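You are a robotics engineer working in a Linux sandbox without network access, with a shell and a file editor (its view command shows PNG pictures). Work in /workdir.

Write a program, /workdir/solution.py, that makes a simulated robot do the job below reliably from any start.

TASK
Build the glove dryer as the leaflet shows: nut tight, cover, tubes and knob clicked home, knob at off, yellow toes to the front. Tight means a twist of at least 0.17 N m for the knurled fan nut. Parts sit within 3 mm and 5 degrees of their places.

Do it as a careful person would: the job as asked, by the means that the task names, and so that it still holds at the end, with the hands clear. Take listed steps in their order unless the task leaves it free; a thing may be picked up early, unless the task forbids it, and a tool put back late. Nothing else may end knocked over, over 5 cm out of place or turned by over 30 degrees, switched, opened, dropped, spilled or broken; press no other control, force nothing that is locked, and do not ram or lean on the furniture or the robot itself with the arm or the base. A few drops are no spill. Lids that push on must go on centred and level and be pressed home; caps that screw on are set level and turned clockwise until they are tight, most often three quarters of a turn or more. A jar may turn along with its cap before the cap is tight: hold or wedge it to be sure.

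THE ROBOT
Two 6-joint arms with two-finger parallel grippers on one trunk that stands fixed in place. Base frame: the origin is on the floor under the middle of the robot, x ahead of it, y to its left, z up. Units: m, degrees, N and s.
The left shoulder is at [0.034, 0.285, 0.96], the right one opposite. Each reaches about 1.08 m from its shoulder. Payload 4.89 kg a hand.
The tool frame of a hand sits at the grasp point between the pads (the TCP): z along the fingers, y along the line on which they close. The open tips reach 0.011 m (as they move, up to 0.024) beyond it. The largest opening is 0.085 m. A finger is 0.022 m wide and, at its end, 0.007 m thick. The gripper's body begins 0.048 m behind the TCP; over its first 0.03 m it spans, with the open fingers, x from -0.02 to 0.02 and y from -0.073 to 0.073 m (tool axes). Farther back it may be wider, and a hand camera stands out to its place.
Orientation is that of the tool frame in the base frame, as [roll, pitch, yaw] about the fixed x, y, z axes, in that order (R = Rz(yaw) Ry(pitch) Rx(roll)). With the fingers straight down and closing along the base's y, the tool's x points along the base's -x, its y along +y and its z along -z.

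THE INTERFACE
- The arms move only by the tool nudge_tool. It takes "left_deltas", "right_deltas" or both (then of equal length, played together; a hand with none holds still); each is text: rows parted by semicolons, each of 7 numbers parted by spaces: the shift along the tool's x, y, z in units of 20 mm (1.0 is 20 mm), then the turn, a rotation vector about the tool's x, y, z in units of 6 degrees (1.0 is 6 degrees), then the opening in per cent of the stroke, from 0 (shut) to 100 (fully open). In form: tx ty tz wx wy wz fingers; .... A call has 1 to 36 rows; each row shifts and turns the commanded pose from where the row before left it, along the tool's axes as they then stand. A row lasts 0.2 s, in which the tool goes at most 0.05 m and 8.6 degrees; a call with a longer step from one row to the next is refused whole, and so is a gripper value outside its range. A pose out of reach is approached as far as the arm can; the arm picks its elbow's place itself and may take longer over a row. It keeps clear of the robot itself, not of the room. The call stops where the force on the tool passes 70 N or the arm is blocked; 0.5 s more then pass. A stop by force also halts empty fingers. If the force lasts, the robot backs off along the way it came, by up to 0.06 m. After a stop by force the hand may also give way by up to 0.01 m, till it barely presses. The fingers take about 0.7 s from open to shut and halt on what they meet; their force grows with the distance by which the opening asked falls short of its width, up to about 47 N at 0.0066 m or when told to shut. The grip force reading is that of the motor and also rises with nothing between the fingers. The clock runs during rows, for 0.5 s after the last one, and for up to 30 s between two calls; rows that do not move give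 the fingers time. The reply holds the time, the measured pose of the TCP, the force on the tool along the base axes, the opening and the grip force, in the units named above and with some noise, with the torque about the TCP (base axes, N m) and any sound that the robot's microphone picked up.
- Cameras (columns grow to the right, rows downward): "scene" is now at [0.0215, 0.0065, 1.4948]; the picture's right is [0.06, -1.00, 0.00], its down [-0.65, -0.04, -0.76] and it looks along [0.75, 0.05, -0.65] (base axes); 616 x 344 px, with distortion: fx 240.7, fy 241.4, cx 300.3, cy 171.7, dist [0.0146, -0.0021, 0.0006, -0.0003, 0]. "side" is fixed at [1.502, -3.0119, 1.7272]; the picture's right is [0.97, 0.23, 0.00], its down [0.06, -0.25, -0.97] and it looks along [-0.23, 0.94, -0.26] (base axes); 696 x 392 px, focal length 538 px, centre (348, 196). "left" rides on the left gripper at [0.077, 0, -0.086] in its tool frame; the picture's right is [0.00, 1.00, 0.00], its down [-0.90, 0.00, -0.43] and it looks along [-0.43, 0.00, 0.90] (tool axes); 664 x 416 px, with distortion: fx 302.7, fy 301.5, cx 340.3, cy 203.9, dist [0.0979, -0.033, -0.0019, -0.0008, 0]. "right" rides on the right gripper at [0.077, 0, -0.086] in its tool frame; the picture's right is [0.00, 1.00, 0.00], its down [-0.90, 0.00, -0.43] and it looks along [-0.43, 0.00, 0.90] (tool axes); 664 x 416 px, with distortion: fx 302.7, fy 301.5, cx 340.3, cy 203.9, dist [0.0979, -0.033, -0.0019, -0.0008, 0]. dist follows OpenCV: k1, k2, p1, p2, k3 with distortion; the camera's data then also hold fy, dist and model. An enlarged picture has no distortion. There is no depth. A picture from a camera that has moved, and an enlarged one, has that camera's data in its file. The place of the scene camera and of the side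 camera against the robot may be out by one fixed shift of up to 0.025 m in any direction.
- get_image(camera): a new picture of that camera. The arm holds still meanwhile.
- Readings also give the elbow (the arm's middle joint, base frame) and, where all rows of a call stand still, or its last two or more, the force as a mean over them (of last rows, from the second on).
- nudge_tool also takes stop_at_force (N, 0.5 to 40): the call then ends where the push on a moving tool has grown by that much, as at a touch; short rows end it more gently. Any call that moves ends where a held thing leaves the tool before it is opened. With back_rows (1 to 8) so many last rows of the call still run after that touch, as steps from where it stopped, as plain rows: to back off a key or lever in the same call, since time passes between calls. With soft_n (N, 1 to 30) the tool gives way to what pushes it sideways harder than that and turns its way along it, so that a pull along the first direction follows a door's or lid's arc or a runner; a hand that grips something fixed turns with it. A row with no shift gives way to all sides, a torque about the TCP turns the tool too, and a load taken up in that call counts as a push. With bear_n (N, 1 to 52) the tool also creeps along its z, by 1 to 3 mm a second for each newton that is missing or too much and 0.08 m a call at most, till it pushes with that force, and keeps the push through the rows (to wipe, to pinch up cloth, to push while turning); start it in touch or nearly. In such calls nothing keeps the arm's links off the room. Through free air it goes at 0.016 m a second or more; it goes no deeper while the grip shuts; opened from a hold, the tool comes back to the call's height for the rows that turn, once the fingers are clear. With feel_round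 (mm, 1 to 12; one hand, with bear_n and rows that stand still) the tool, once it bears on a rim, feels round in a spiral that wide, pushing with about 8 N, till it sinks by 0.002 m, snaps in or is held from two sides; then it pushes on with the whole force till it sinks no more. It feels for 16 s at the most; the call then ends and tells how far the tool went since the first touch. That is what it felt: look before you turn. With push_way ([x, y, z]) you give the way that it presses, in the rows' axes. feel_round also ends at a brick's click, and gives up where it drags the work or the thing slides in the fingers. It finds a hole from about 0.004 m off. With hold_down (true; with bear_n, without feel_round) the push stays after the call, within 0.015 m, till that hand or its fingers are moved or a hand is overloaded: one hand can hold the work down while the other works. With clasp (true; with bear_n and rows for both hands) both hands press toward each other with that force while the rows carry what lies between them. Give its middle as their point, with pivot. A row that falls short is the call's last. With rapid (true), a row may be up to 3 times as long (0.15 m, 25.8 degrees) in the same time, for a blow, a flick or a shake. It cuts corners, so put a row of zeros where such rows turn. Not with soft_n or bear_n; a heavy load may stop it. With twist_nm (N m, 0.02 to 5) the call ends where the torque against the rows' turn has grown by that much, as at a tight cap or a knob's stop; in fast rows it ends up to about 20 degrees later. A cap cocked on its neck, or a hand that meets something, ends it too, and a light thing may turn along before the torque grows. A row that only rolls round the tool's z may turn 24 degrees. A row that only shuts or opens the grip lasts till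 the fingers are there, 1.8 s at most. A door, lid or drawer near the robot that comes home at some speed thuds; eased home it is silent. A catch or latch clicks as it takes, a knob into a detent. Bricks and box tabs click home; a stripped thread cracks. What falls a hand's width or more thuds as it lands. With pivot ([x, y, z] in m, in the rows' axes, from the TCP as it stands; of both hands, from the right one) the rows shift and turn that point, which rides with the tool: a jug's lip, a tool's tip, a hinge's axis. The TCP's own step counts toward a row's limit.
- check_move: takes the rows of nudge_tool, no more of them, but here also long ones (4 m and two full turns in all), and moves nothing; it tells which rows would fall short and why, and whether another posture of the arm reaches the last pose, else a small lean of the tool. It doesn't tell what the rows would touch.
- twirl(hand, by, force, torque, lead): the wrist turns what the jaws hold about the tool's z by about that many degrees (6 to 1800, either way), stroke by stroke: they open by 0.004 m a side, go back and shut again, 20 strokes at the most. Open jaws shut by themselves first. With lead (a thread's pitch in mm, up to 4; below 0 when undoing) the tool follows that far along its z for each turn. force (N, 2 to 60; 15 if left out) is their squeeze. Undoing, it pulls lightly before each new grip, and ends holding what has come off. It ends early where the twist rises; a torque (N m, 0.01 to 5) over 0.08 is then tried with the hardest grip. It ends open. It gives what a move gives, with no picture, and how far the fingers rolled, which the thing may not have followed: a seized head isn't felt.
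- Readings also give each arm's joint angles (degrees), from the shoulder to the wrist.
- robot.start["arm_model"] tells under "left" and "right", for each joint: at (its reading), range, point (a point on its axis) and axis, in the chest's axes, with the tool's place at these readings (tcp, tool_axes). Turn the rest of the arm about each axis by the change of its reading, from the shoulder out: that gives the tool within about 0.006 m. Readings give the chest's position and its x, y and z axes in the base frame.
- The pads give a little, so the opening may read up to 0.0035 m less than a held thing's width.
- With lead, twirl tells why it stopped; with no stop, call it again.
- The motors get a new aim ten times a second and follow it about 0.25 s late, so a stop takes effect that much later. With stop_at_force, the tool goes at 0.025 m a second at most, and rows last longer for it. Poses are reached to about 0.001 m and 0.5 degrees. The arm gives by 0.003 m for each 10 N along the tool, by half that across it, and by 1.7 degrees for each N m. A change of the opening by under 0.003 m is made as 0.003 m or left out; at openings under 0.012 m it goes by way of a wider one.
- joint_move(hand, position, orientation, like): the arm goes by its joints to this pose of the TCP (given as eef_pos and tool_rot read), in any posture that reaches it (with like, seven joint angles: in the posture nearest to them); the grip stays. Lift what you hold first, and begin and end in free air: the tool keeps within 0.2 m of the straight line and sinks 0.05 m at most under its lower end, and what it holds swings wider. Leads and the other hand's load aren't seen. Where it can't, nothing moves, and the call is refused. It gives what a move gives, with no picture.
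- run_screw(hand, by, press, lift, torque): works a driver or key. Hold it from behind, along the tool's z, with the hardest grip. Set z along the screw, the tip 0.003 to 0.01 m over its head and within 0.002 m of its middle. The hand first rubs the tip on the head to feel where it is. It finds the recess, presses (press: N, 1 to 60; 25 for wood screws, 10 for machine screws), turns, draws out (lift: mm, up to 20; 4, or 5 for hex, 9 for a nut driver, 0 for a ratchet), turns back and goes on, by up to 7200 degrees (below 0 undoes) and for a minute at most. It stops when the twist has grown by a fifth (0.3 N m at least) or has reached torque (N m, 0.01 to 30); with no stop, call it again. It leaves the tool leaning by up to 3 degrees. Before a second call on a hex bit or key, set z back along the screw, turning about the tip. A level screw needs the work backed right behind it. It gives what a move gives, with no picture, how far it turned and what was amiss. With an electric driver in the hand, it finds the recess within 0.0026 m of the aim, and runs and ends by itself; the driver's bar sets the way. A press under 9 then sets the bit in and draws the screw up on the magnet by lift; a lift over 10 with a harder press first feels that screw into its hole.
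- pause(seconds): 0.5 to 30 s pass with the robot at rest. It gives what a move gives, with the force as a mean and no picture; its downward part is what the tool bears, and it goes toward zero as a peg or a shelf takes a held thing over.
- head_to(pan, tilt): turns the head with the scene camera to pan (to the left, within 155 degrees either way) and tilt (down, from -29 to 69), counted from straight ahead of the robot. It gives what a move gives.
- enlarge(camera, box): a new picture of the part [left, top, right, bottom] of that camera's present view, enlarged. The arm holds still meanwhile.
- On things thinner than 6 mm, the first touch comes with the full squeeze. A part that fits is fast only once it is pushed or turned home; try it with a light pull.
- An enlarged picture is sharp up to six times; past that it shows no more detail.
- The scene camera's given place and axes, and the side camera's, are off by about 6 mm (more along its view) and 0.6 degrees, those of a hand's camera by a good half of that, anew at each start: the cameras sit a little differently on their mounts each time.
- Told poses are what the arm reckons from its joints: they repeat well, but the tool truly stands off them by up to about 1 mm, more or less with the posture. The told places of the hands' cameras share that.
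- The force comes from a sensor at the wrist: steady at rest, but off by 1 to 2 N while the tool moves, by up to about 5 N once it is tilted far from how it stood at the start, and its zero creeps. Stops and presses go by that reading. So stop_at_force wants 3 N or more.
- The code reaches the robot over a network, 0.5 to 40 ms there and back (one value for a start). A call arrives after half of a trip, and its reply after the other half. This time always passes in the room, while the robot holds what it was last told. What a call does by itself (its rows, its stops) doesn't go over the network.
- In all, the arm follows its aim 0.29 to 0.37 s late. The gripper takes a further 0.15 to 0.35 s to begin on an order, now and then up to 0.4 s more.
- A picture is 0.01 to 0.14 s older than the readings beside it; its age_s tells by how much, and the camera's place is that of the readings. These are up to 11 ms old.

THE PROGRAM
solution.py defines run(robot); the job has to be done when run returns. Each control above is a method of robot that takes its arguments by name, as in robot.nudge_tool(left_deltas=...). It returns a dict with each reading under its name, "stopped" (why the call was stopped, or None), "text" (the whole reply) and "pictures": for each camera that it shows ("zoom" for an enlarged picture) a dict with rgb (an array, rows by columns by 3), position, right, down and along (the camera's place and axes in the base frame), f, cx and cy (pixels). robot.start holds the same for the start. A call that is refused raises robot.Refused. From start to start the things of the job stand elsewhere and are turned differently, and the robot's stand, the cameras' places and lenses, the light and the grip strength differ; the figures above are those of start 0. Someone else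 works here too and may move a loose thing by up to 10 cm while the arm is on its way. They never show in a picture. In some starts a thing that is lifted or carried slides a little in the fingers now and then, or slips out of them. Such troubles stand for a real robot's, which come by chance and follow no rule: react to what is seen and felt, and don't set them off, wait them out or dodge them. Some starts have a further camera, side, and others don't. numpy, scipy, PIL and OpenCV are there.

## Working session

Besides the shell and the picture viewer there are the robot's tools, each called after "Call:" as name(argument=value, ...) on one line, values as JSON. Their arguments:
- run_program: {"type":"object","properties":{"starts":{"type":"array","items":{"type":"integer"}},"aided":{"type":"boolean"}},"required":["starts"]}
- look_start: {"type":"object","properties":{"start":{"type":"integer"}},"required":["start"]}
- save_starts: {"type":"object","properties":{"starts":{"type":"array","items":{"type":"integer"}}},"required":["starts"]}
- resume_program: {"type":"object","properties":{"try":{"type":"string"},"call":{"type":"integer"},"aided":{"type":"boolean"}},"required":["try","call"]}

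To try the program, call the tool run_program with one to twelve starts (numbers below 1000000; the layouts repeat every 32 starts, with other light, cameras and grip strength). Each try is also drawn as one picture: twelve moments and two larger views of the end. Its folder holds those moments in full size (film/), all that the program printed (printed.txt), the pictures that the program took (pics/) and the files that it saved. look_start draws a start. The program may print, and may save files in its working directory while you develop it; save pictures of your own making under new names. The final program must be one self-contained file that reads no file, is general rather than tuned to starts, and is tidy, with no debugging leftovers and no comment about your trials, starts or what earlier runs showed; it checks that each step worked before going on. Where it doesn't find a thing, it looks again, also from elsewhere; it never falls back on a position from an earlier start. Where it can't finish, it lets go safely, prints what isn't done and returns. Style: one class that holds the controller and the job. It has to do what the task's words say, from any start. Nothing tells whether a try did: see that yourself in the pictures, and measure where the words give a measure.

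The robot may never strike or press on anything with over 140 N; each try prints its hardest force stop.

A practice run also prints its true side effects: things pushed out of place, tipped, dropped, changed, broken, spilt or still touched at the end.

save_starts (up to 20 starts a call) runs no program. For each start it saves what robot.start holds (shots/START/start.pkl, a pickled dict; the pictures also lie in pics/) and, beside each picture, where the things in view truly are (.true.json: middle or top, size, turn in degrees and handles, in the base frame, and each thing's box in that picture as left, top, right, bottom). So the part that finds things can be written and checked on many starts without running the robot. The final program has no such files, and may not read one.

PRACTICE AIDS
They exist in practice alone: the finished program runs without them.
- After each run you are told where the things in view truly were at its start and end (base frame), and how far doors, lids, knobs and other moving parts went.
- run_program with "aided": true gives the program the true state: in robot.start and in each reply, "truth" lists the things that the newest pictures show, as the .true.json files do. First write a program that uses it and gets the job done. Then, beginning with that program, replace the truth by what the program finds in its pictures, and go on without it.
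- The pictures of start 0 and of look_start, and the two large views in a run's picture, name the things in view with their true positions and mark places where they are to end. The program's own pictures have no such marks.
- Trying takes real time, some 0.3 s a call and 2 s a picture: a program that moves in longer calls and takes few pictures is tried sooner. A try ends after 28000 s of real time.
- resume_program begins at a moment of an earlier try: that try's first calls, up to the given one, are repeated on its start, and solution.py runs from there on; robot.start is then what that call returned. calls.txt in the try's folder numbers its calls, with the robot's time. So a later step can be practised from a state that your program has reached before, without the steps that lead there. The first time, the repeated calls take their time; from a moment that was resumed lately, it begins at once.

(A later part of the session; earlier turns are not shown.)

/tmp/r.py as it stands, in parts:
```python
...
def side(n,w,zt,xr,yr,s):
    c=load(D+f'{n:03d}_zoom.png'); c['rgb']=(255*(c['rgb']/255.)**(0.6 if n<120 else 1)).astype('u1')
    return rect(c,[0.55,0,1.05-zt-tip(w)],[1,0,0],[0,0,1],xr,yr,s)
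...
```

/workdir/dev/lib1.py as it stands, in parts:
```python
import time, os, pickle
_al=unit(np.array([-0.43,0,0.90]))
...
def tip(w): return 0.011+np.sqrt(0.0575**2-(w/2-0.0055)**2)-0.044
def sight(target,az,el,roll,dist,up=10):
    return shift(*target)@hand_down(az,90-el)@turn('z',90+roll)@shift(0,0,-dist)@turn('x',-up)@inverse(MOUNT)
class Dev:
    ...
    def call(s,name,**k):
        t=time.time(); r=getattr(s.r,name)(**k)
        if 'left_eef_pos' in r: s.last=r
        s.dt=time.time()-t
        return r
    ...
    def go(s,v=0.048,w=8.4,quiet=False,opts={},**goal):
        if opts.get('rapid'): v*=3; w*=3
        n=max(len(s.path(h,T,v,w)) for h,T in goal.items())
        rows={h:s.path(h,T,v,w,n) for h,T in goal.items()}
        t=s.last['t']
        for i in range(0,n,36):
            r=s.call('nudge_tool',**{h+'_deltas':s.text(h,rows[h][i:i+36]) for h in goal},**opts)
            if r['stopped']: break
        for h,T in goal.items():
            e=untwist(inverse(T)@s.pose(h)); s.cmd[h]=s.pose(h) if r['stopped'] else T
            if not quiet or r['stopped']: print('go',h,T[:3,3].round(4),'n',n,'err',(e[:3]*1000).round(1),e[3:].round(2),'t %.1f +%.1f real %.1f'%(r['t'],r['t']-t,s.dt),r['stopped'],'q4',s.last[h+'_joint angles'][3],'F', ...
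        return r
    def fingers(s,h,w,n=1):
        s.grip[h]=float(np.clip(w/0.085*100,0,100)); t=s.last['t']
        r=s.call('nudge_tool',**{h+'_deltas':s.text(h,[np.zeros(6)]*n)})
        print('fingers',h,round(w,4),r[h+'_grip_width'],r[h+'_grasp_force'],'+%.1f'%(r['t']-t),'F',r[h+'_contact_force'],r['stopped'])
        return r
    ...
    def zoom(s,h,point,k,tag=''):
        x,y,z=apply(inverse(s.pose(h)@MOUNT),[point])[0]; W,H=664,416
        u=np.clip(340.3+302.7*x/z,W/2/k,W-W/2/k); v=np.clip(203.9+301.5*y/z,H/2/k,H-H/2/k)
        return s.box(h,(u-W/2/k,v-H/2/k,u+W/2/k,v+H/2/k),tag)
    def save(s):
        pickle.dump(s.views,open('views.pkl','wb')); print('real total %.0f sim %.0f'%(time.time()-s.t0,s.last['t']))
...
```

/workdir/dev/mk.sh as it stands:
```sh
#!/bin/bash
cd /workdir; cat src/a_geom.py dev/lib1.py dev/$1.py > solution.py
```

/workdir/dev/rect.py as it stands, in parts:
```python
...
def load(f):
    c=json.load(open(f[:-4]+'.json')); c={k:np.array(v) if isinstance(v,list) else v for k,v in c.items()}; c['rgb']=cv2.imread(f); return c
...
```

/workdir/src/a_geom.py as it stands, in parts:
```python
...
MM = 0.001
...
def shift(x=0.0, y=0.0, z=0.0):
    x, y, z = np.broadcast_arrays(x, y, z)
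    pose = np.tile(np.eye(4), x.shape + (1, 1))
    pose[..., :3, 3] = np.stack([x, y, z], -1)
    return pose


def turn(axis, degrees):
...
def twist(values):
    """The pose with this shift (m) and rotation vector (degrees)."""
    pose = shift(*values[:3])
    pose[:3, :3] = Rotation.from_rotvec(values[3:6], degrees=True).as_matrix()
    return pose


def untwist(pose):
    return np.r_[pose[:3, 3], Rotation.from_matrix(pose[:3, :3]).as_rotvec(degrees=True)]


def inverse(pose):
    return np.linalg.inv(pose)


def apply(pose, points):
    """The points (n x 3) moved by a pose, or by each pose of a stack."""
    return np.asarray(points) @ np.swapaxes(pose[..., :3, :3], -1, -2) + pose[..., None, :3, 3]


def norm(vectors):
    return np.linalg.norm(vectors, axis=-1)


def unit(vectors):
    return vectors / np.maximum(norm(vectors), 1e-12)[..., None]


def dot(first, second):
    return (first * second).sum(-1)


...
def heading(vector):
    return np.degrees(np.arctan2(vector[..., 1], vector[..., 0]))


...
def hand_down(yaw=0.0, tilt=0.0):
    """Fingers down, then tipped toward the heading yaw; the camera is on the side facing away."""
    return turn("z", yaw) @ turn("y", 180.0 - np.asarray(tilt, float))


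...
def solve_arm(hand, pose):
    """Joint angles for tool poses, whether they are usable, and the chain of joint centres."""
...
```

View /tmp/a.png

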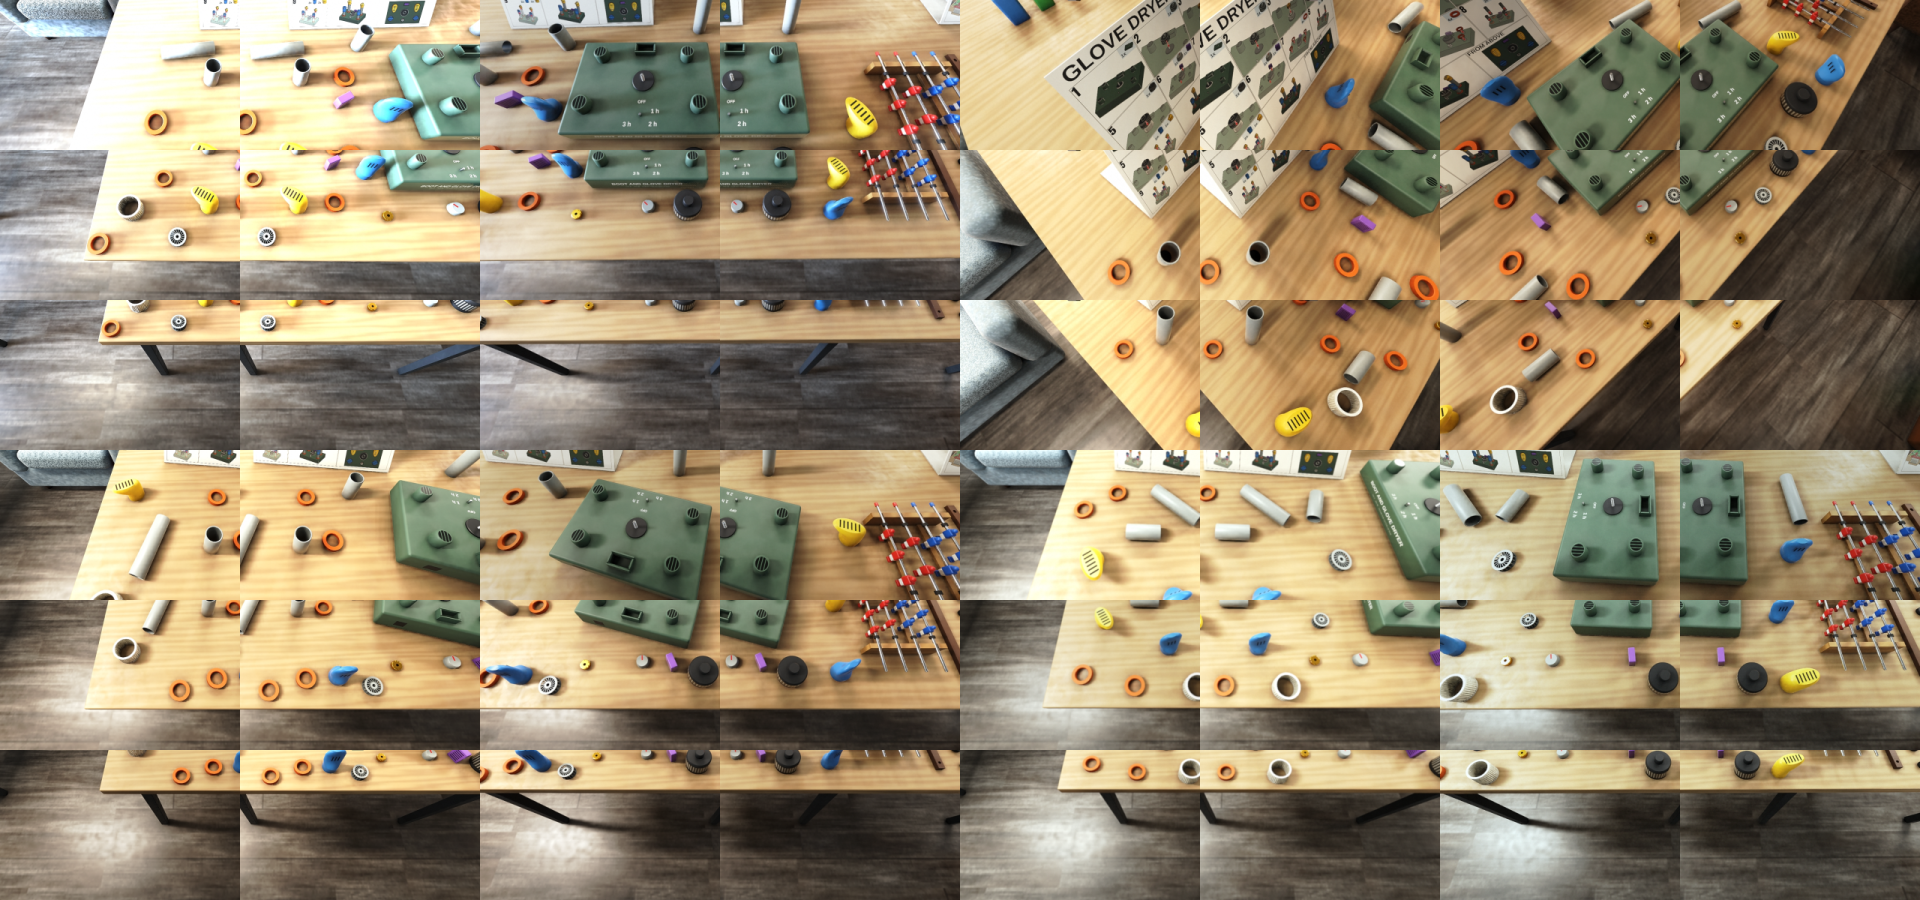

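```bash
cd /workdir && cat > src/b_mesh.py <<'E'


# --------------------------------------------------------------------------------------
# Meshes. Their measures are given in millimetres.
# --------------------------------------------------------------------------------------

def loft(rings, paint, at=(0, 0, 0), sides=40):
    """A skin through level rings, listed up the outside and down the inside.

    A ring is (height, radius) or (height, half width in x, half width in y, shift in y).
    There is one paint for all, or one for each band. With four sides the rings are rectangles.
    """
    angles = (np.arange(sides) + 0.5) * 2 * np.pi / sides
    circle = np.stack([np.cos(angles), np.sin(angles)], -1) * (2 ** 0.5 if sides == 4 else 1)
    corners = []
    for ring in rings:
        height, half_x, half_y, centre_y = ring if len(ring) == 4 else (*ring, ring[1], 0)
        corners.append(np.c_[circle * [half_x, half_y] + [0, centre_y], np.full(sides, height)] + at)
    paints = paint.split()
    triangles, painted = [], []
    for band, (low, high) in enumerate(zip(corners, corners[1:])):
        low_next, high_next = np.roll(low, -1, 0), np.roll(high, -1, 0)
        triangles += [np.stack([low, low_next, high_next], 1), np.stack([low, high_next, high], 1)]
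        painted += [paints[band % len(paints)]] * (2 * sides)
    return np.concatenate(triangles) * MM, np.array(painted)


def block(half_x, half_y, bottom, top, paint, at=(0, 0, 0)):
    rings = [(bottom, 0), (bottom, half_x, half_y, 0), (top, half_x, half_y, 0), (top, 0)]
    return loft(rings, paint, at, 4)


def patch(half_x, half_y, paint, at):
    """A level rectangle of paint."""
    return loft([(0, half_x, half_y, 0), (0, 0)], paint, at, 4)


def moved(pose, skin):
    return apply(pose, skin[0]), skin[1]


def solid(*skins):
    """One mesh of several skins, with the edges that show as lines from any side."""
    triangles = np.concatenate([skin[0] for skin in skins])
    paints = np.concatenate([skin[1] for skin in skins])
    normals = np.cross(triangles[:, 1] - triangles[:, 0], triangles[:, 2] - triangles[:, 0])
    real = norm(normals) > 1e-10
    triangles, paints, normals = triangles[real], paints[real], normals[real]
    areas, normals = norm(normals) / 2, unit(normals)
    corners, index = np.unique(triangles.reshape(-1, 3).round(7), axis=0, return_inverse=True)
    faces_at = {}
    for face, (a, b, c) in enumerate(index.reshape(-1, 3).tolist()):
        for edge in ((a, b), (b, c), (c, a)):
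            faces_at.setdefault(tuple(sorted(edge)), []).append(face)
    first, second = np.array([(faces[0], faces[-1]) for faces in faces_at.values()]).T
    sharp = dot(normals[first], normals[second]) < np.cos(np.radians(40))
    return Record(triangles=triangles, paints=paints, normals=normals, areas=areas, corners=corners,
                  edges=corners[np.array(list(faces_at))], first=first, second=second,
                  lines=sharp | (paints[first] != paints[second]) | (first == second))


def facing(mesh, pose):
    """Which faces of a mesh, posed in the camera's frame, look toward the camera."""
    return dot(mesh.normals, inverse(pose)[:3, 3] - mesh.triangles[:, 0]) > 1e-7


def covered(points, triangles):
    """Which points lie behind a triangle, all in the camera's frame."""
    triangles = triangles[np.abs(np.linalg.det(triangles)) > 1e-14]
    if not len(triangles) or not len(points):
        return np.zeros(len(points), bool)
    a, b, c = (points.astype(np.float32) @ part
               for part in np.linalg.inv(triangles).astype(np.float32).transpose(2, 1, 0))
    behind = a + b + c > 1 + 1.2 * MM / norm(points)[:, None]
    return ((a > 0) & (b > 0) & (c > 0) & behind).any(1)


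# --------------------------------------------------------------------------------------
# Fitting meshes to the edges in pictures
# --------------------------------------------------------------------------------------

def project(view, points):
    """Pixels of points in the camera's frame."""
    return points[..., :2] / np.maximum(points[..., 2:], 0.01) * view.focal + view.centre


def in_sight(view, pixels, border=3):
    """Which pixels lie in the picture and are not taken up by the fingers."""
    height, width = view.free.shape
    u, v = np.rint(np.moveaxis(pixels, -1, 0)).astype(int)
    inside = (u >= border) & (u < width - border) & (v >= border) & (v < height - border)
    return inside & view.free[np.clip(v, 0, height - 1), np.clip(u, 0, width - 1)]


def sample(picture, pixels):
    flat = pixels.reshape(len(pixels), -1, 2).astype(np.float32)
    values = cv2.remap(picture, flat, None, cv2.INTER_LINEAR, borderMode=cv2.BORDER_REPLICATE)
    return values.reshape(pixels.shape[:-1] + picture.shape[2:])


def blurred(view, step):
    if step not in view.blurs:
        view.blurs[step] = cv2.GaussianBlur(view.rgb.astype(np.float32), (0, 0), 0.6 * step)
    return view.blurs[step]


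def outline(mesh, pose, view, count, screens=None):
    """Points on the edges of a mesh that show in a view, with their normals in the picture."""
    front = facing(mesh, pose)
    rim = front[mesh.first] != front[mesh.second]
    shown = rim | (mesh.lines & front[mesh.first])
    edges, rim = mesh.edges[shown], rim[shown]
    ends = project(view, apply(pose, edges))
    lengths = np.minimum(norm(ends[:, 1] - ends[:, 0]), 2000) + 1e-9
    total = np.cumsum(lengths)
    marks = np.arange(1.0, total[-1], max(2.0, total[-1] / (12 * count))) if len(total) else np.zeros(0)
    which = np.searchsorted(total, marks)
    share = ((total[which] - marks) / lengths[which])[:, None]
    points = edges[which, 0] * share + edges[which, 1] * (1 - share)
    keep = np.flatnonzero(in_sight(view, project(view, apply(pose, points))))
    keep = keep[::len(keep) // count + 1]
    walls = apply(pose, mesh.triangles[front])
    walls = walls if screens is None else np.concatenate([walls, screens])
    keep = keep[~covered(apply(pose, points[keep]), walls)]
    along = unit(ends[which[keep], 1] - ends[which[keep], 0])
    return points[keep], along[:, ::-1] * [1, -1], rim[which[keep]]


def edges_near(view, pixels, normals, step):
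    """The three clearest edges within six steps of each pixel: offsets and strengths (0 to 1)."""
    offsets = np.arange(-8, 9) * step
    line = pixels[:, None] + offsets[:, None] * normals[:, None]
    aside = 1.5 * step * (normals[:, ::-1] * [1, -1])[:, None]
    strips = [sample(blurred(view, step), line + k * aside) for k in (-1, 0, 1)]
    strip = sum(strips) / 3
    slope = norm(strip[:, 2:] - strip[:, :-2]) / (1 + strip[:, 1:-1].mean(-1) / 150)
    before, here, after = slope[:, :-2], slope[:, 1:-1], slope[:, 2:]
    peaks = np.where((here > before) & (here >= after), here, 0)
    places = offsets[2:-2] + step * 0.5 * (before - after) / np.minimum(before - 2 * here + after, -1e-3)
    best = np.argsort(-peaks, 1)[:, :3]
    peaks = np.take_along_axis(peaks, best, 1)
    return np.where(peaks > 0, np.take_along_axis(places, best, 1), 0), peaks ** 2 / (peaks ** 2 + 14.0 ** 2)


def fit(sightings, spread, steps, count=160, values=None):
    """The values that lay meshes best on the edges in pictures, and how well they then lie.

    A sighting has a mesh, a view, screens that hide parts of it, and place(values): the mesh's
    pose in the camera's frame. spread tells how far each value is expected to be from zero;
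    steps are the pixel scales to go through, coarse to fine.
    """
    spread = np.asarray(spread, float)
    values = np.zeros(len(spread)) if values is None else np.array(values, float)
    result = Record(values=values, support=0.0, seen=0, error=spread)
    for step in steps:
        slopes, offsets, strengths = [], [], []
        for sighting in sightings:
            view, pose = sighting.view, sighting.place(values)
            points, normals, _ = outline(sighting.mesh, pose, view, count, sighting.screens)
            if len(points) < 4:
                continue
            pixels = project(view, apply(pose, points))
            nudged = np.stack([sighting.place(values + nudge) for nudge in np.diag(spread * 1e-3)])
            slopes.append(dot(project(view, apply(nudged, points)) - pixels, normals).T * 1e3)
            places, strength = edges_near(view, pixels, normals, step)
            offsets.append(places)
            strengths.append(strength)
        if not slopes:
            return result
        slopes, offsets, strengths = map(np.concatenate, (slopes, offsets, strengths))
        change = np.zeros(len(spread))
        for width in step * np.array([3.5, 3.0, 2.5, 2.0, 1.6, 1.3, 1.0, 0.8, 0.8]):
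            misses = offsets - (slopes @ change)[:, None]
            votes = strengths * np.exp(-0.5 * (misses / width) ** 2)
            weights = votes / (votes.sum(1, keepdims=True) + 0.25) / (2 * width) ** 2
            firmness = (slopes.T * weights.sum(1)) @ slopes + np.eye(len(spread))
            change = np.linalg.solve(firmness, slopes.T @ (weights * offsets).sum(1) - values / spread)
        values = values + change * spread
        support = (strengths * np.exp(-0.5 * (misses / (1.2 * step)) ** 2)).max(1).mean()
        result = Record(values=values, support=support, seen=len(slopes),
                        error=np.sqrt(np.diag(np.linalg.inv(firmness))) * spread)
    return result
E
cat > dev/vis.py <<'E'
import pickle,json,sys,time,glob
import os
for _f in sorted(glob.glob('/workdir/src/[a-e]_*.py')): exec(compile(open(_f).read(),_f,'exec'))
np.set_printoptions(suppress=True,linewidth=170,precision=4)
def mkview(p):
    T=np.eye(4); T[:3,:3]=Rotation.from_matrix(np.stack([p['right'],p['down'],p['along']],-1)).as_matrix(); T[:3,3]=p['position']
    return Record(rgb=p['rgb'],focal=p['f'],centre=np.array([p['cx'],p['cy']])-0.5,told=T,pose=T,free=np.ones(p['rgb'].shape[:2],bool),blurs={},hand=p.get('hand'),tag=p.get('tag'),width=p.get('width'),tool=p.get('tool'),truth=p.get('truth'))
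def loadviews(d): return [mkview(p) for p in pickle.load(open(f'/workdir/runs/{d}/views.pkl','rb'))]
def loadpic(f,hand=None):
    c=json.load(open(f[:-4]+'.json')); c['rgb']=cv2.imread(f)[...,::-1].copy(); c['hand']=hand; return mkview(c)
def overlay(view,items,scale=1,count=900,crop=None,flip=True):
    im=cv2.resize(np.ascontiguousarray(view.rgb[...,::-1]),None,fx=scale,fy=scale,interpolation=cv2.INTER_CUBIC)
    im[cv2.resize((~view.free).astype('u1'),im.shape[1::-1],interpolation=cv2.INTER_NEAREST)>0,2]=110
    allp=[]
    for mesh,pose in items:
        T=inverse(view.pose)@pose
        if apply(T,mesh.corners)[:,2].min()<0.02: continue
        p,n,_=outline(mesh,T,view,count)
        px=(project(view,apply(T,p))+0.5)*scale-0.5; allp.append(px)
        for u,v in np.rint(px).astype(int): im[v,u]=(255,0,255)
    if crop and allp and len(np.vstack(allp)):
        c=np.vstack(allp); c=(c.min(0)+c.max(0))/2; im=cv2.getRectSubPix(im,crop,(float(int(c[0]))+.5,float(int(c[1]))+.5))
    return np.ascontiguousarray(im[::-1,::-1]) if flip else im
def sheet(ims,cols,out='/tmp/a.png'):
    h=max(i.shape[0] for i in ims); w=max(i.shape[1] for i in ims)
    W=np.zeros((h*((len(ims)+cols-1)//cols),w*cols,3),np.uint8)
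    for k,i in enumerate(ims): W[k//cols*h:k//cols*h+i.shape[0],k%cols*w:k%cols*w+i.shape[1]]=i
    cv2.imwrite(out,W)
def truth(s):
    th={}
    for f in glob.glob(f'/workdir/shots/{s%32}/pics/*.true.json'):
        for t in json.load(open(f))['things']: th[(t['name'],tuple(t['centre']))]=t
    return list(th.values())
def tri(views,pixels):
    A=np.zeros((3,3)); b=np.zeros(3)
    for v,p in zip(views,pixels):
        d=v.pose[:3,:3]@unit(np.r_[(np.array(p)-v.centre)/v.focal,1]); M=np.eye(3)-np.outer(d,d); A+=M; b+=M@v.pose[:3,3]
    return np.linalg.solve(A,b)
E
cat > /tmp/t.py <<'E'
exec(open('/workdir/dev/vis.py').read())
a=loadpic('/workdir/runs/006_start0/pics/003_zoom.png'); b=loadpic('/workdir/runs/006_start0/pics/011_zoom.png')
print(a.rgb.shape)
fa=lambda x,y:(663-(x-664),414-y); fb=lambda x,y:(663-(x-664),414-(y-830))
B=inverse(shift(0.881,-0.188,0.74)@turn('z',-90))
for n,p,q in (('RL',(833,93),(876,927)),('RR',(1169,93),(1200,958)),('FL',(791,279),(748,999)),('FR',(1214,279),(1247,1060)),('shaft',(1001,184),(1004,975)),('pin',(1001,315),(963,1087)),('OFF',(1001,274),(980,1076)),('slotFL',(962,93),(993,954)),('slotFR',(1040,93),(1068,958)),('disc',(1001,200),(1004,1028))):
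    print(n,apply(B,[tri([a,b],[fa(*p),fb(*q)])])[0]*1000)
E
python3 /tmp/t.py
```

```text
(415, 664, 3)
RL [-92.4173  57.512   93.2789]
RR [98.7681 56.9466 93.7536]
FL [-107.5839  -49.6239   92.1988]
FR [113.8966 -50.044   94.7206]
shaft [ 3.2729  1.8791 95.7549]
pin [  3.2047 -65.8235  72.5418]
OFF [  3.3464 -41.3565  62.7999]
slotFL [-19.5975  63.8098  80.8903]
slotFR [26.3329 62.1864 83.8802]
disc [ 3.4793  2.2504 65.47  ]
```

```bash
cd /workdir && cat > dev/shape.py <<'E'
exec(open('/workdir/dev/vis.py').read())
def bundle(make,p0,free,views,pose0,steps=(4,2,2,1,1,1),calib=True,verbose=True,sig=1.5):
    """make(p)->mesh. views: list of (key,view); pose0: key->pose. Fits dims, pose per key, camera per (key,hand)."""
    p=dict(p0); keys=list(pose0); poses=dict(pose0)
    cams={(k,v.hand):np.eye(4) for k,v in views}; ck=list(cams)
    nf=len(free); N=nf+4*len(keys)+6*len(ck)
    for step in steps:
        mesh=make(p); T0=mesh.triangles.reshape(-1,3)
        dm=[]
        for f in free:
            q=dict(p); q[f]+=0.01; dm.append((make(q).triangles.reshape(-1,3)-T0)/0.01)
        J=[];O=[];S=[]
        for k,v in views:
            v.pose=v.told@cams[(k,v.hand)]; T=inverse(v.pose)@poses[k]
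            pts,nr,_=outline(mesh,T,v,700)
            if len(pts)<4: continue
            px=project(v,apply(T,pts)); j=np.zeros((len(pts),N))
            if nf:
                from scipy.spatial import cKDTree
                E=mesh.edges; d=E[:,1]-E[:,0]; cand=np.flatnonzero(np.ones(len(E),bool))
                t=np.clip(((pts[:,None]-E[:,0])*d).sum(-1)/(d*d).sum(-1),0,1); dist=norm(E[:,0]+t[...,None]*d-pts[:,None]); e=dist.argmin(1); t=t[np.arange(len(pts)),e][:,None]
                tree=cKDTree(T0); i0=tree.query(E[e,0])[1]; i1=tree.query(E[e,1])[1]
                for i in range(nf): j[:,i]=dot(project(v,apply(T,pts+0.01*(dm[i][i0]*(1-t)+dm[i][i1]*t)))-px,nr)/0.01
            for i,dv in enumerate([[1e-5,0,0,0,0,0],[0,1e-5,0,0,0,0],[0,0,1e-5,0,0,0],[0,0,0,0,0,0.01]]):
                j[:,nf+4*keys.index(k)+i]=dot(project(v,apply(T@twist(dv),pts))-px,nr)/0.01
            for i in range(6):
                dv=np.zeros(6); dv[i]=1e-5 if i<3 else 0.01
                j[:,nf+4*len(keys)+6*ck.index((k,v.hand))+i]=dot(project(v,apply(inverse(twist(dv))@T,pts))-px,nr)/0.01
            o,s=edges_near(v,px,nr,step); J.append(j);O.append(o);S.append(s)
        J,O,S=map(np.concatenate,(J,O,S)); x=np.zeros(N)
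        prior=np.r_[np.full(nf,1/sig**2),np.tile([1e-2,1e-2,1e-2,1e-2],len(keys)),np.tile([.05]*3+[4]*3 if calib else [1e9]*6,len(ck))]
        for w in step*np.array([3.5,3,2.5,2,1.6,1.3,1,.8,.8]):
            m=O-(J@x)[:,None]; vo=S*np.exp(-.5*(m/w)**2); W=vo/(vo.sum(1,keepdims=True)+.25)/(2*w)**2
            x=np.linalg.solve((J.T*W.sum(1))@J+np.diag(prior),J.T@(W*O).sum(1))
        for i,f in enumerate(free): p[f]+=x[i]
        for i,k in enumerate(keys): y=x[nf+4*i:][:4]; poses[k]=poses[k]@twist([y[0]*MM,y[1]*MM,y[2]*MM,0,0,y[3]])
        for i,c in enumerate(ck): y=x[nf+4*len(keys)+6*i:][:6]; cams[c]=cams[c]@twist(np.r_[y[:3]*MM,y[3:]])
        sup=(S*np.exp(-.5*(m/(1.2*step))**2)).max(1).mean()
    for k,v in views: v.pose=v.told@cams[(k,v.hand)]
    if verbose:
        print('support %.2f'%sup,{f:round(float(p[f]),2) for f in free})
        for k in keys: print('  ',k,(poses[k][:3,3]*1000).round(1),heading(poses[k][:3,0]).round(2))
        if calib:
            for c in ck: print('  ',c,(untwist(cams[c])*[1e3,1e3,1e3,1,1,1]).round(2))
    return p,poses,cams
E
cat > /tmp/t.py <<'E'
exec(open('/workdir/dev/shape.py').read())
def make(p):
    g=Record(**p); sk=[]
    sk.append(loft([(0,0),(g.z0,g.bx,g.by,0),(g.top-2,g.bx,g.by,0),(g.top-.6,g.bx-.6,g.by-.6,0),(g.top,g.bx-2,g.by-2,0),(g.top,0)],'green',sides=4))
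    for x,y in ((-g.rx,g.ry),(g.rx,g.ry),(-g.fx,g.fy),(g.fx,g.fy)):
        sk.append(loft([(g.top,g.sr),(g.sz-g.sc,g.sr),(g.sz,g.st),(g.sz,g.sb),(g.sz,0)],'green green green black',(x,y,0)))
    sk.append(loft([(g.top,g.dr),(g.dz-1,g.dr),(g.dz,g.dr-1),(g.dz,0)],'black',(0,g.dy,0)))
    sk.append(loft([(g.dz,g.hr),(g.hz-1,g.hr),(g.hz,g.hr-1),(g.hz,0)],'steel',(0,g.dy,0),12))
    sk.append(loft([(g.top,g.pr),(g.pz-1,g.pr),(g.pz,g.pr-1),(g.pz,0)],'steel',(0,g.py,0),12))
    sk.append(loft([(g.top,g.ox,g.oy,0),(g.oz,g.ox,g.oy,0),(g.oz,g.ix,g.iy,0),(g.top,g.ix-1,g.iy-1,0),(g.top,0)],'green green black black',(0,g.cy,0),4))
    return solid(*sk)
p0=dict(z0=0.,bx=150,by=100,top=60,rx=95,ry=55,fx=110,fy=-52,sr=14.5,sz=92,sc=3,st=13,sb=11.8,dr=22,dz=64,dy=0,hr=3,hz=94,pr=3,pz=71,py=-68,ox=23,oy=12,oz=80,ix=19,iy=9,cy=72)
views=[];pose0={}
for s in (0,2,6,29):
    views+=[(s,v) for v in loadviews(f'008_start{s}') if v.tag=='base']
    t=[t for t in truth(s) if 'base' in t['name']][0]; pose0[s]=shift(*t['centre'][:2],0.74)@turn('z',t['yaw'])
p,poses,cams=bundle(make,p0,[],views,pose0,steps=(4,3,2,2))
for k,v in views: v.told=v.pose
free=[k for k in p0 if k not in('z0','dy','hz')]
p,poses,c2=bundle(make,p,free,views,poses,steps=(2,1,1,1))
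pickle.dump((p,poses,{k:cams[k]@c2[k] for k in cams}),open('/tmp/cal.pkl','wb'))
sheet([overlay(v,[(make(p),poses[k])],1.4) for k,v in [views[i] for i in (0,2,12,19)]],2)
E
time python3 /tmp/t.py
```

```text
support 0.66 {}
   0 [ 880.4 -188.8  736.9] -90.01
   2 [ 880.3 -215.8  738.9] -44.65
   6 [ 887.2 -176.6  739.9] 73.68
   29 [ 936.5 -210.3  739.4] 177.42
   (0, 'right') [ 1.66 -4.53  1.16 -0.06  0.12  0.09]
   (0, 'left') [-1.66  1.55  1.88 -0.    0.34  0.04]
   (2, 'right') [-4.54  1.32 -2.    0.43  0.02 -0.27]
   (2, 'left') [-1.77  3.87 -2.75  0.1   0.06 -0.14]
   (6, 'right') [ 1.02  0.91  0.38  0.34 -0.42  0.31]
   (6, 'left') [ 5.74  3.91 -2.67  0.27 -0.4   0.23]
   (29, 'right') [ 0.23  0.24 -0.58  0.49 -0.12 -0.04]
   (29, 'left') [-0.59  0.13 -2.97  0.32 -0.05 -0.43]
support 0.62 {'bx': 150.61, 'by': 100.28, 'top': 55.01, 'rx': 95.84, 'ry': 55.52, 'fx': 111.02, 'fy': -52.41, 'sr': 14.75, 'sz': 87.06, 'sc': 10.91, 'st': 11.36, 'sb': 11.37, 'dr': 23.44, 'dz': 60.45, 'hr': 3.11, 'pr': 2.42, 'pz': 67.76, 'py': -68.51, 'ox': 22.76, 'oy': 12.05, 'oz': 73.21, 'ix': 21.68, 'iy': 11.57, 'cy': 73.3}
   0 [ 879.7 -188.6  742.8] -89.98
   2 [ 880.1 -215.8  744.2] -44.9
   6 [ 887.  -176.6  745. ] 73.7
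   29 [ 936.5 -210.1  744.6] 177.01
   (0, 'right') [ 0.57  0.14 -2.36 -0.01 -0.05 -0.08]
   (0, 'left') [ 1.28 -0.29 -3.05 -0.16 -0.21 -0.07]
   (2, 'right') [ 0.63 -1.41 -2.42 -0.26 -0.18  0.25]
   (2, 'left') [ 0.19 -0.93 -1.56 -0.2  -0.07  0.1 ]
   (6, 'right') [ 0.   -1.67 -1.12 -0.29  0.04 -0.04]
   (6, 'left') [ 0.13 -2.4  -1.85 -0.4  -0.06  0.12]
   (29, 'right') [ 0.92 -2.2  -1.5  -0.41 -0.18  0.25]
   (29, 'left') [ 0.01 -1.01 -2.03 -0.19 -0.1   0.37]
real	0m15.209s
user	0m28.452s
sys	0m1.010s
```

View /tmp/a.png

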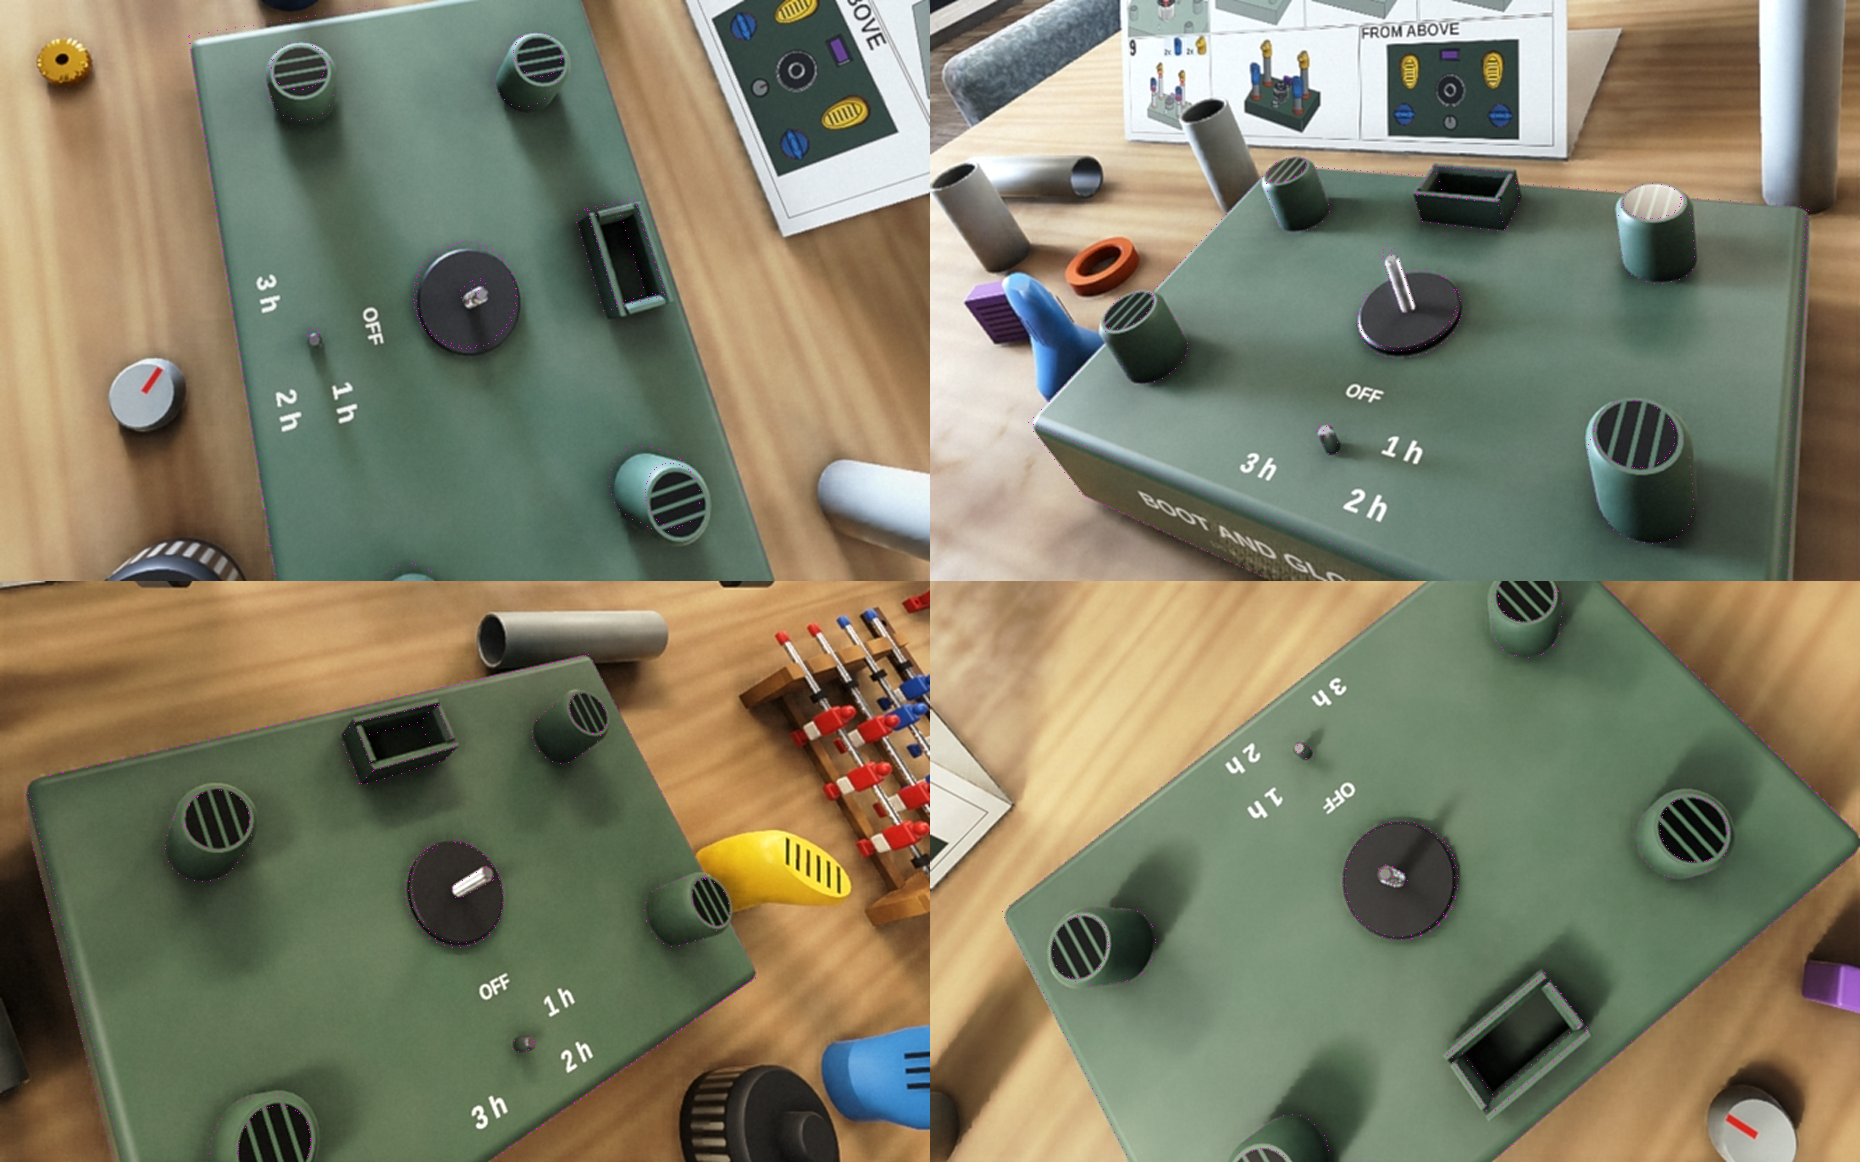

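```bash
cd /workdir && cat > /tmp/t2.py <<'E'
exec(open('/tmp/t.py').read().split("views=[]")[0])
import os
views=[(0,v) for v in loadviews('008_start0') if v.tag=='base' and v.hand=='right']
Z=[loadpic(f'/workdir/runs/006_start0/pics/{n:03d}_zoom.png','right') for n in (3,4,5,6,7,11,12,13,14,15)]
views+=[(0,v) for v in Z]
pose0={0:shift(0.8805,-0.1885,0.74)@turn('z',-90)}
p0.update(sb=11.3,dr=23,sr=14.6,top=60,sz=90,dz=64,oz=76,pz=70,st=12.8,sc=3.5,ox=22.5,oy=12,ix=20,iy=10,cy=73)
p,poses,cams=bundle(make,p0,[],views,pose0,steps=(8,6,4,3))
for k,v in views: v.told=v.pose
free='top sr sz sb dr dz hr hz pr pz py ox oy oz cy'.split()
p,poses,c2=bundle(make,p,free,views,poses,steps=(8,6,4,3,2,2),sig=0.5)
print(untwist(cams[0,'right']@c2[0,'right']))
sheet([overlay(v,[(make(p),poses[0])],1,3000) for v in Z[1:5]+Z[6:8]+Z[9:]+[Z[0],Z[5]]],3)
E
python3 /tmp/t2.py
```

```text
support 0.63 {}
   0 [ 880.6 -190.5  739.6] -90.38
   (0, 'right') [ 1.8  -1.55  1.24  0.25 -0.12  0.59]
support 0.65 {'top': 58.11, 'sr': 14.84, 'sz': 90.3, 'sb': 11.43, 'dr': 23.04, 'dz': 63.98, 'hr': 3.06, 'hz': 93.04, 'pr': 2.4, 'pz': 71.62, 'py': -68.0, 'ox': 23.01, 'oy': 11.83, 'oz': 77.46, 'cy': 72.73}
   0 [ 880.6 -189.8  740.3] -90.34
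   (0, 'right') [ 2.19 -0.98 -0.47 -0.17 -0.27 -0.29]
[ 0.004  -0.0025  0.0008  0.0799 -0.3868  0.3009]
```

View /tmp/a.png

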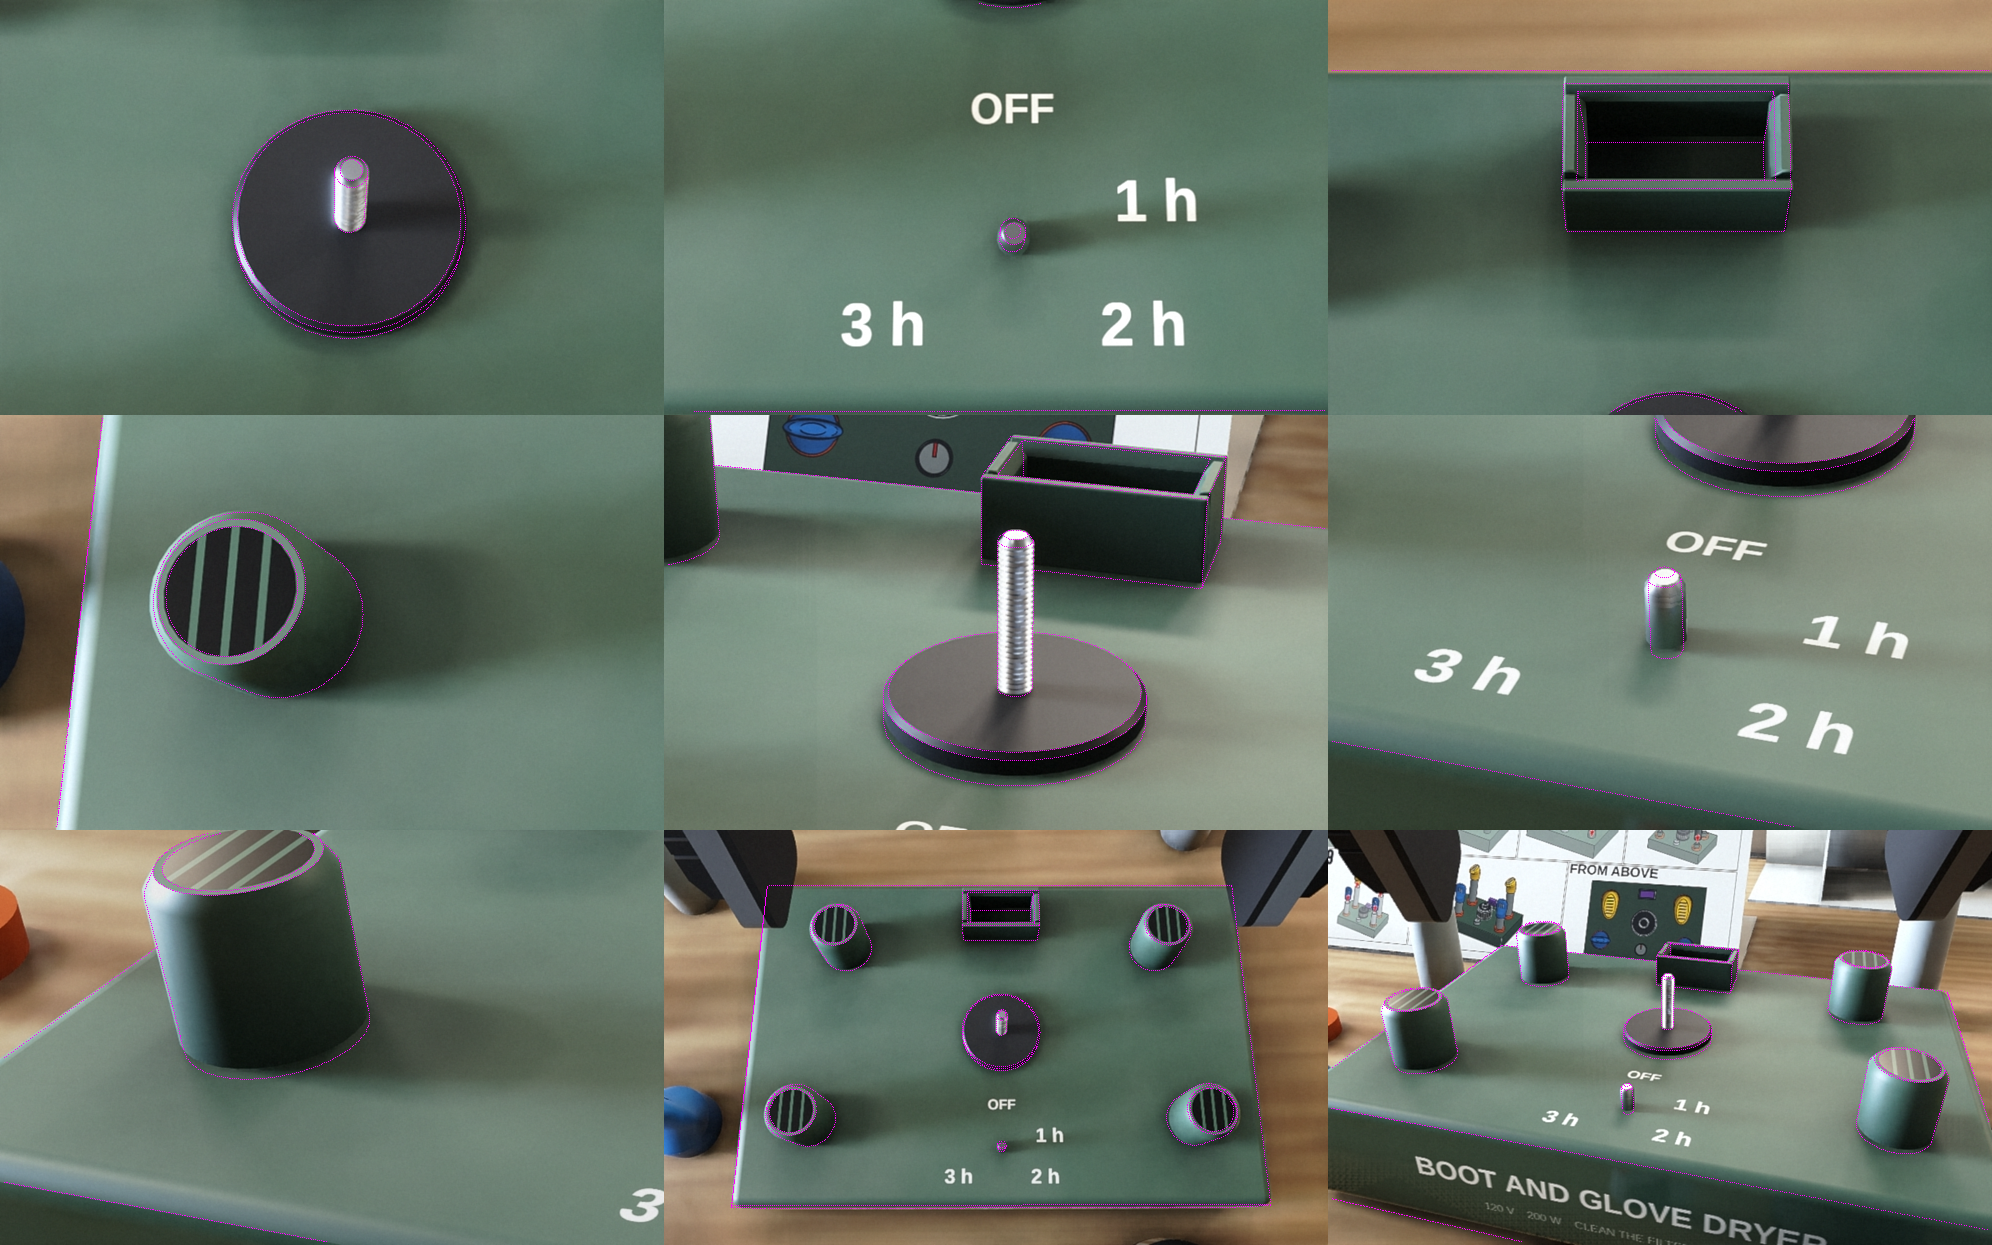

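```bash
cd /workdir && python3 - <<'E'
s=open('dev/lib1.py').read()
s=s.replace("import time, os, pickle","import time, os, pickle, builtins\ndef print(*a):\n    with open('log.txt','a') as f: builtins.print(*a,file=f)")
s=s.replace("s.cmd[h]=s.pose(h) if r['stopped'] else T","s.cmd[h]=s.pose(h) if r['stopped'] else T@twist(e*(0.25 if norm(np.array(r[h+'_contact_force']))<3 else 0))")
open('dev/lib1.py','w').write(s)
E
cat > dev/e5.py <<'E'
def run(robot):
    d=Dev(robot); RP=dict(rapid=True)
    S=np.array([0.55,0.0,1.05])
    def widths(h,p,yaw,zs,w):
        d.grip[h]=100
        d.go(**{h:shift(p[0],p[1],0.95)@hand_down(yaw)},opts=RP,quiet=True)
        for zt in zs:
            d.go(**{h:shift(p[0],p[1],0.74+zt+tip(w))@hand_down(yaw)},quiet=True)
            print('zt',zt,'yaw',yaw); d.fingers(h,0); d.fingers(h,0.07)
        d.go(**{h:shift(p[0],p[1],0.95)@hand_down(yaw)},quiet=True)
    def show(h,p,yaw,w,zt,k,mid,top=False):
        o='right' if h=='left' else 'left'; sg=1 if h=='left' else -1
        z=0.74+zt+tip(w); up=shift(p[0],p[1],0.95)@hand_down(yaw); dn=shift(p[0],p[1],z)@hand_down(yaw)
        d.grip[h]=min(100,(w+0.025)/0.085*100)
        d.go(**{h:up},opts=RP,quiet=True); d.go(**{h:dn},quiet=True); d.fingers(h,0); d.go(**{h:up})
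        c=S+[0,0,0.02]
        for R in (hand_down(0),hand_down(90*sg),hand_down(-90*sg,60)):
            d.go(**{h:shift(*c)@R@shift(0,0,-(z-0.74-mid))},quiet=True); d.call('pause',seconds=0.5); v=d.zoom(o,c,k,'show'); v['held']=d.pose(h)@inverse(dn)@shift(p[0],p[1],0.74)@turn('z',yaw)
        d.go(**{h:up}); d.go(**{h:shift(0,0,0.0005)@dn},quiet=True)
        d.fingers(h,min(0.085,w+0.025)); d.go(**{h:up},quiet=True)
    d.go(left=sight(S+[0,0,0.02],-90,0,0,0.30,10),right=shift(0.6,-0.4,1.05)@hand_down(),opts=RP)
    g=(0.72,-0.428)
    show('right',g,-69+90+0,0.044,0.005,3,0.04) if 0 else None
    show('right',g,-69,0.044,0.02,3,0.04)
    widths('right',g,-69,(0.075,0.065,0.055,0.045,0.035,0.025),0.03)
    widths('right',g,21,(0.075,0.065,0.055,0.045,0.035,0.025),0.05)
    d.go(right=sight(S+[0,0,0.02],90,0,0,0.30,10),left=shift(0.6,0.4,1.05)@hand_down(),opts=RP)
    show('left',(0.857,0.11),-65,0.016,0.02,4,0.02)
    a=np.radians(150); b=(0.748+0.015*np.sin(a),0.219-0.015*np.cos(a))
    widths('left',(0.748-0.015*np.sin(a),0.219+0.015*np.cos(a)),60,(0.055,0.045,0.035,0.025,0.015),0.04)
    for az,el in ((0,70),(-30,35)):
        d.go(left=sight([0.9,0.23,0.8],az,el,0,0.3,12),opts=RP); d.call('pause',seconds=0.5); d.zoom('left',[0.9,0.23,0.8],2.5,'tube'); d.zoom('left',[0.988,0.259,0.758],2.5,'tube')
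    d.go(left=shift(0.6,0.4,1.05)@hand_down(),opts=RP)
    sp=np.array([0.881-0.052,-0.1885-0.11,0.81+tip(0.03)])
    d.grip['right']=70
    d.go(right=shift(sp[0],sp[1],0.95)@hand_down()); d.go(right=shift(*sp)@hand_down()); d.fingers('right',0)
    for k in range(1,5):
        d.go(right=shift(*(sp+[0.004*k,0,0]))@hand_down(),v=0.002)
    d.fingers('right',0.07); d.go(right=shift(sp[0],sp[1],0.95)@hand_down())
    for x in (0.90,0.92,0.93,0.94,0.95,0.96):
        T=shift(x,-0.3,0.90)@hand_down(); print(x,solve_arm('right',T)[0].round(1)); d.go(right=T)
    d.save()
E
dev/mk.sh e5
```

```text
(no output)
```

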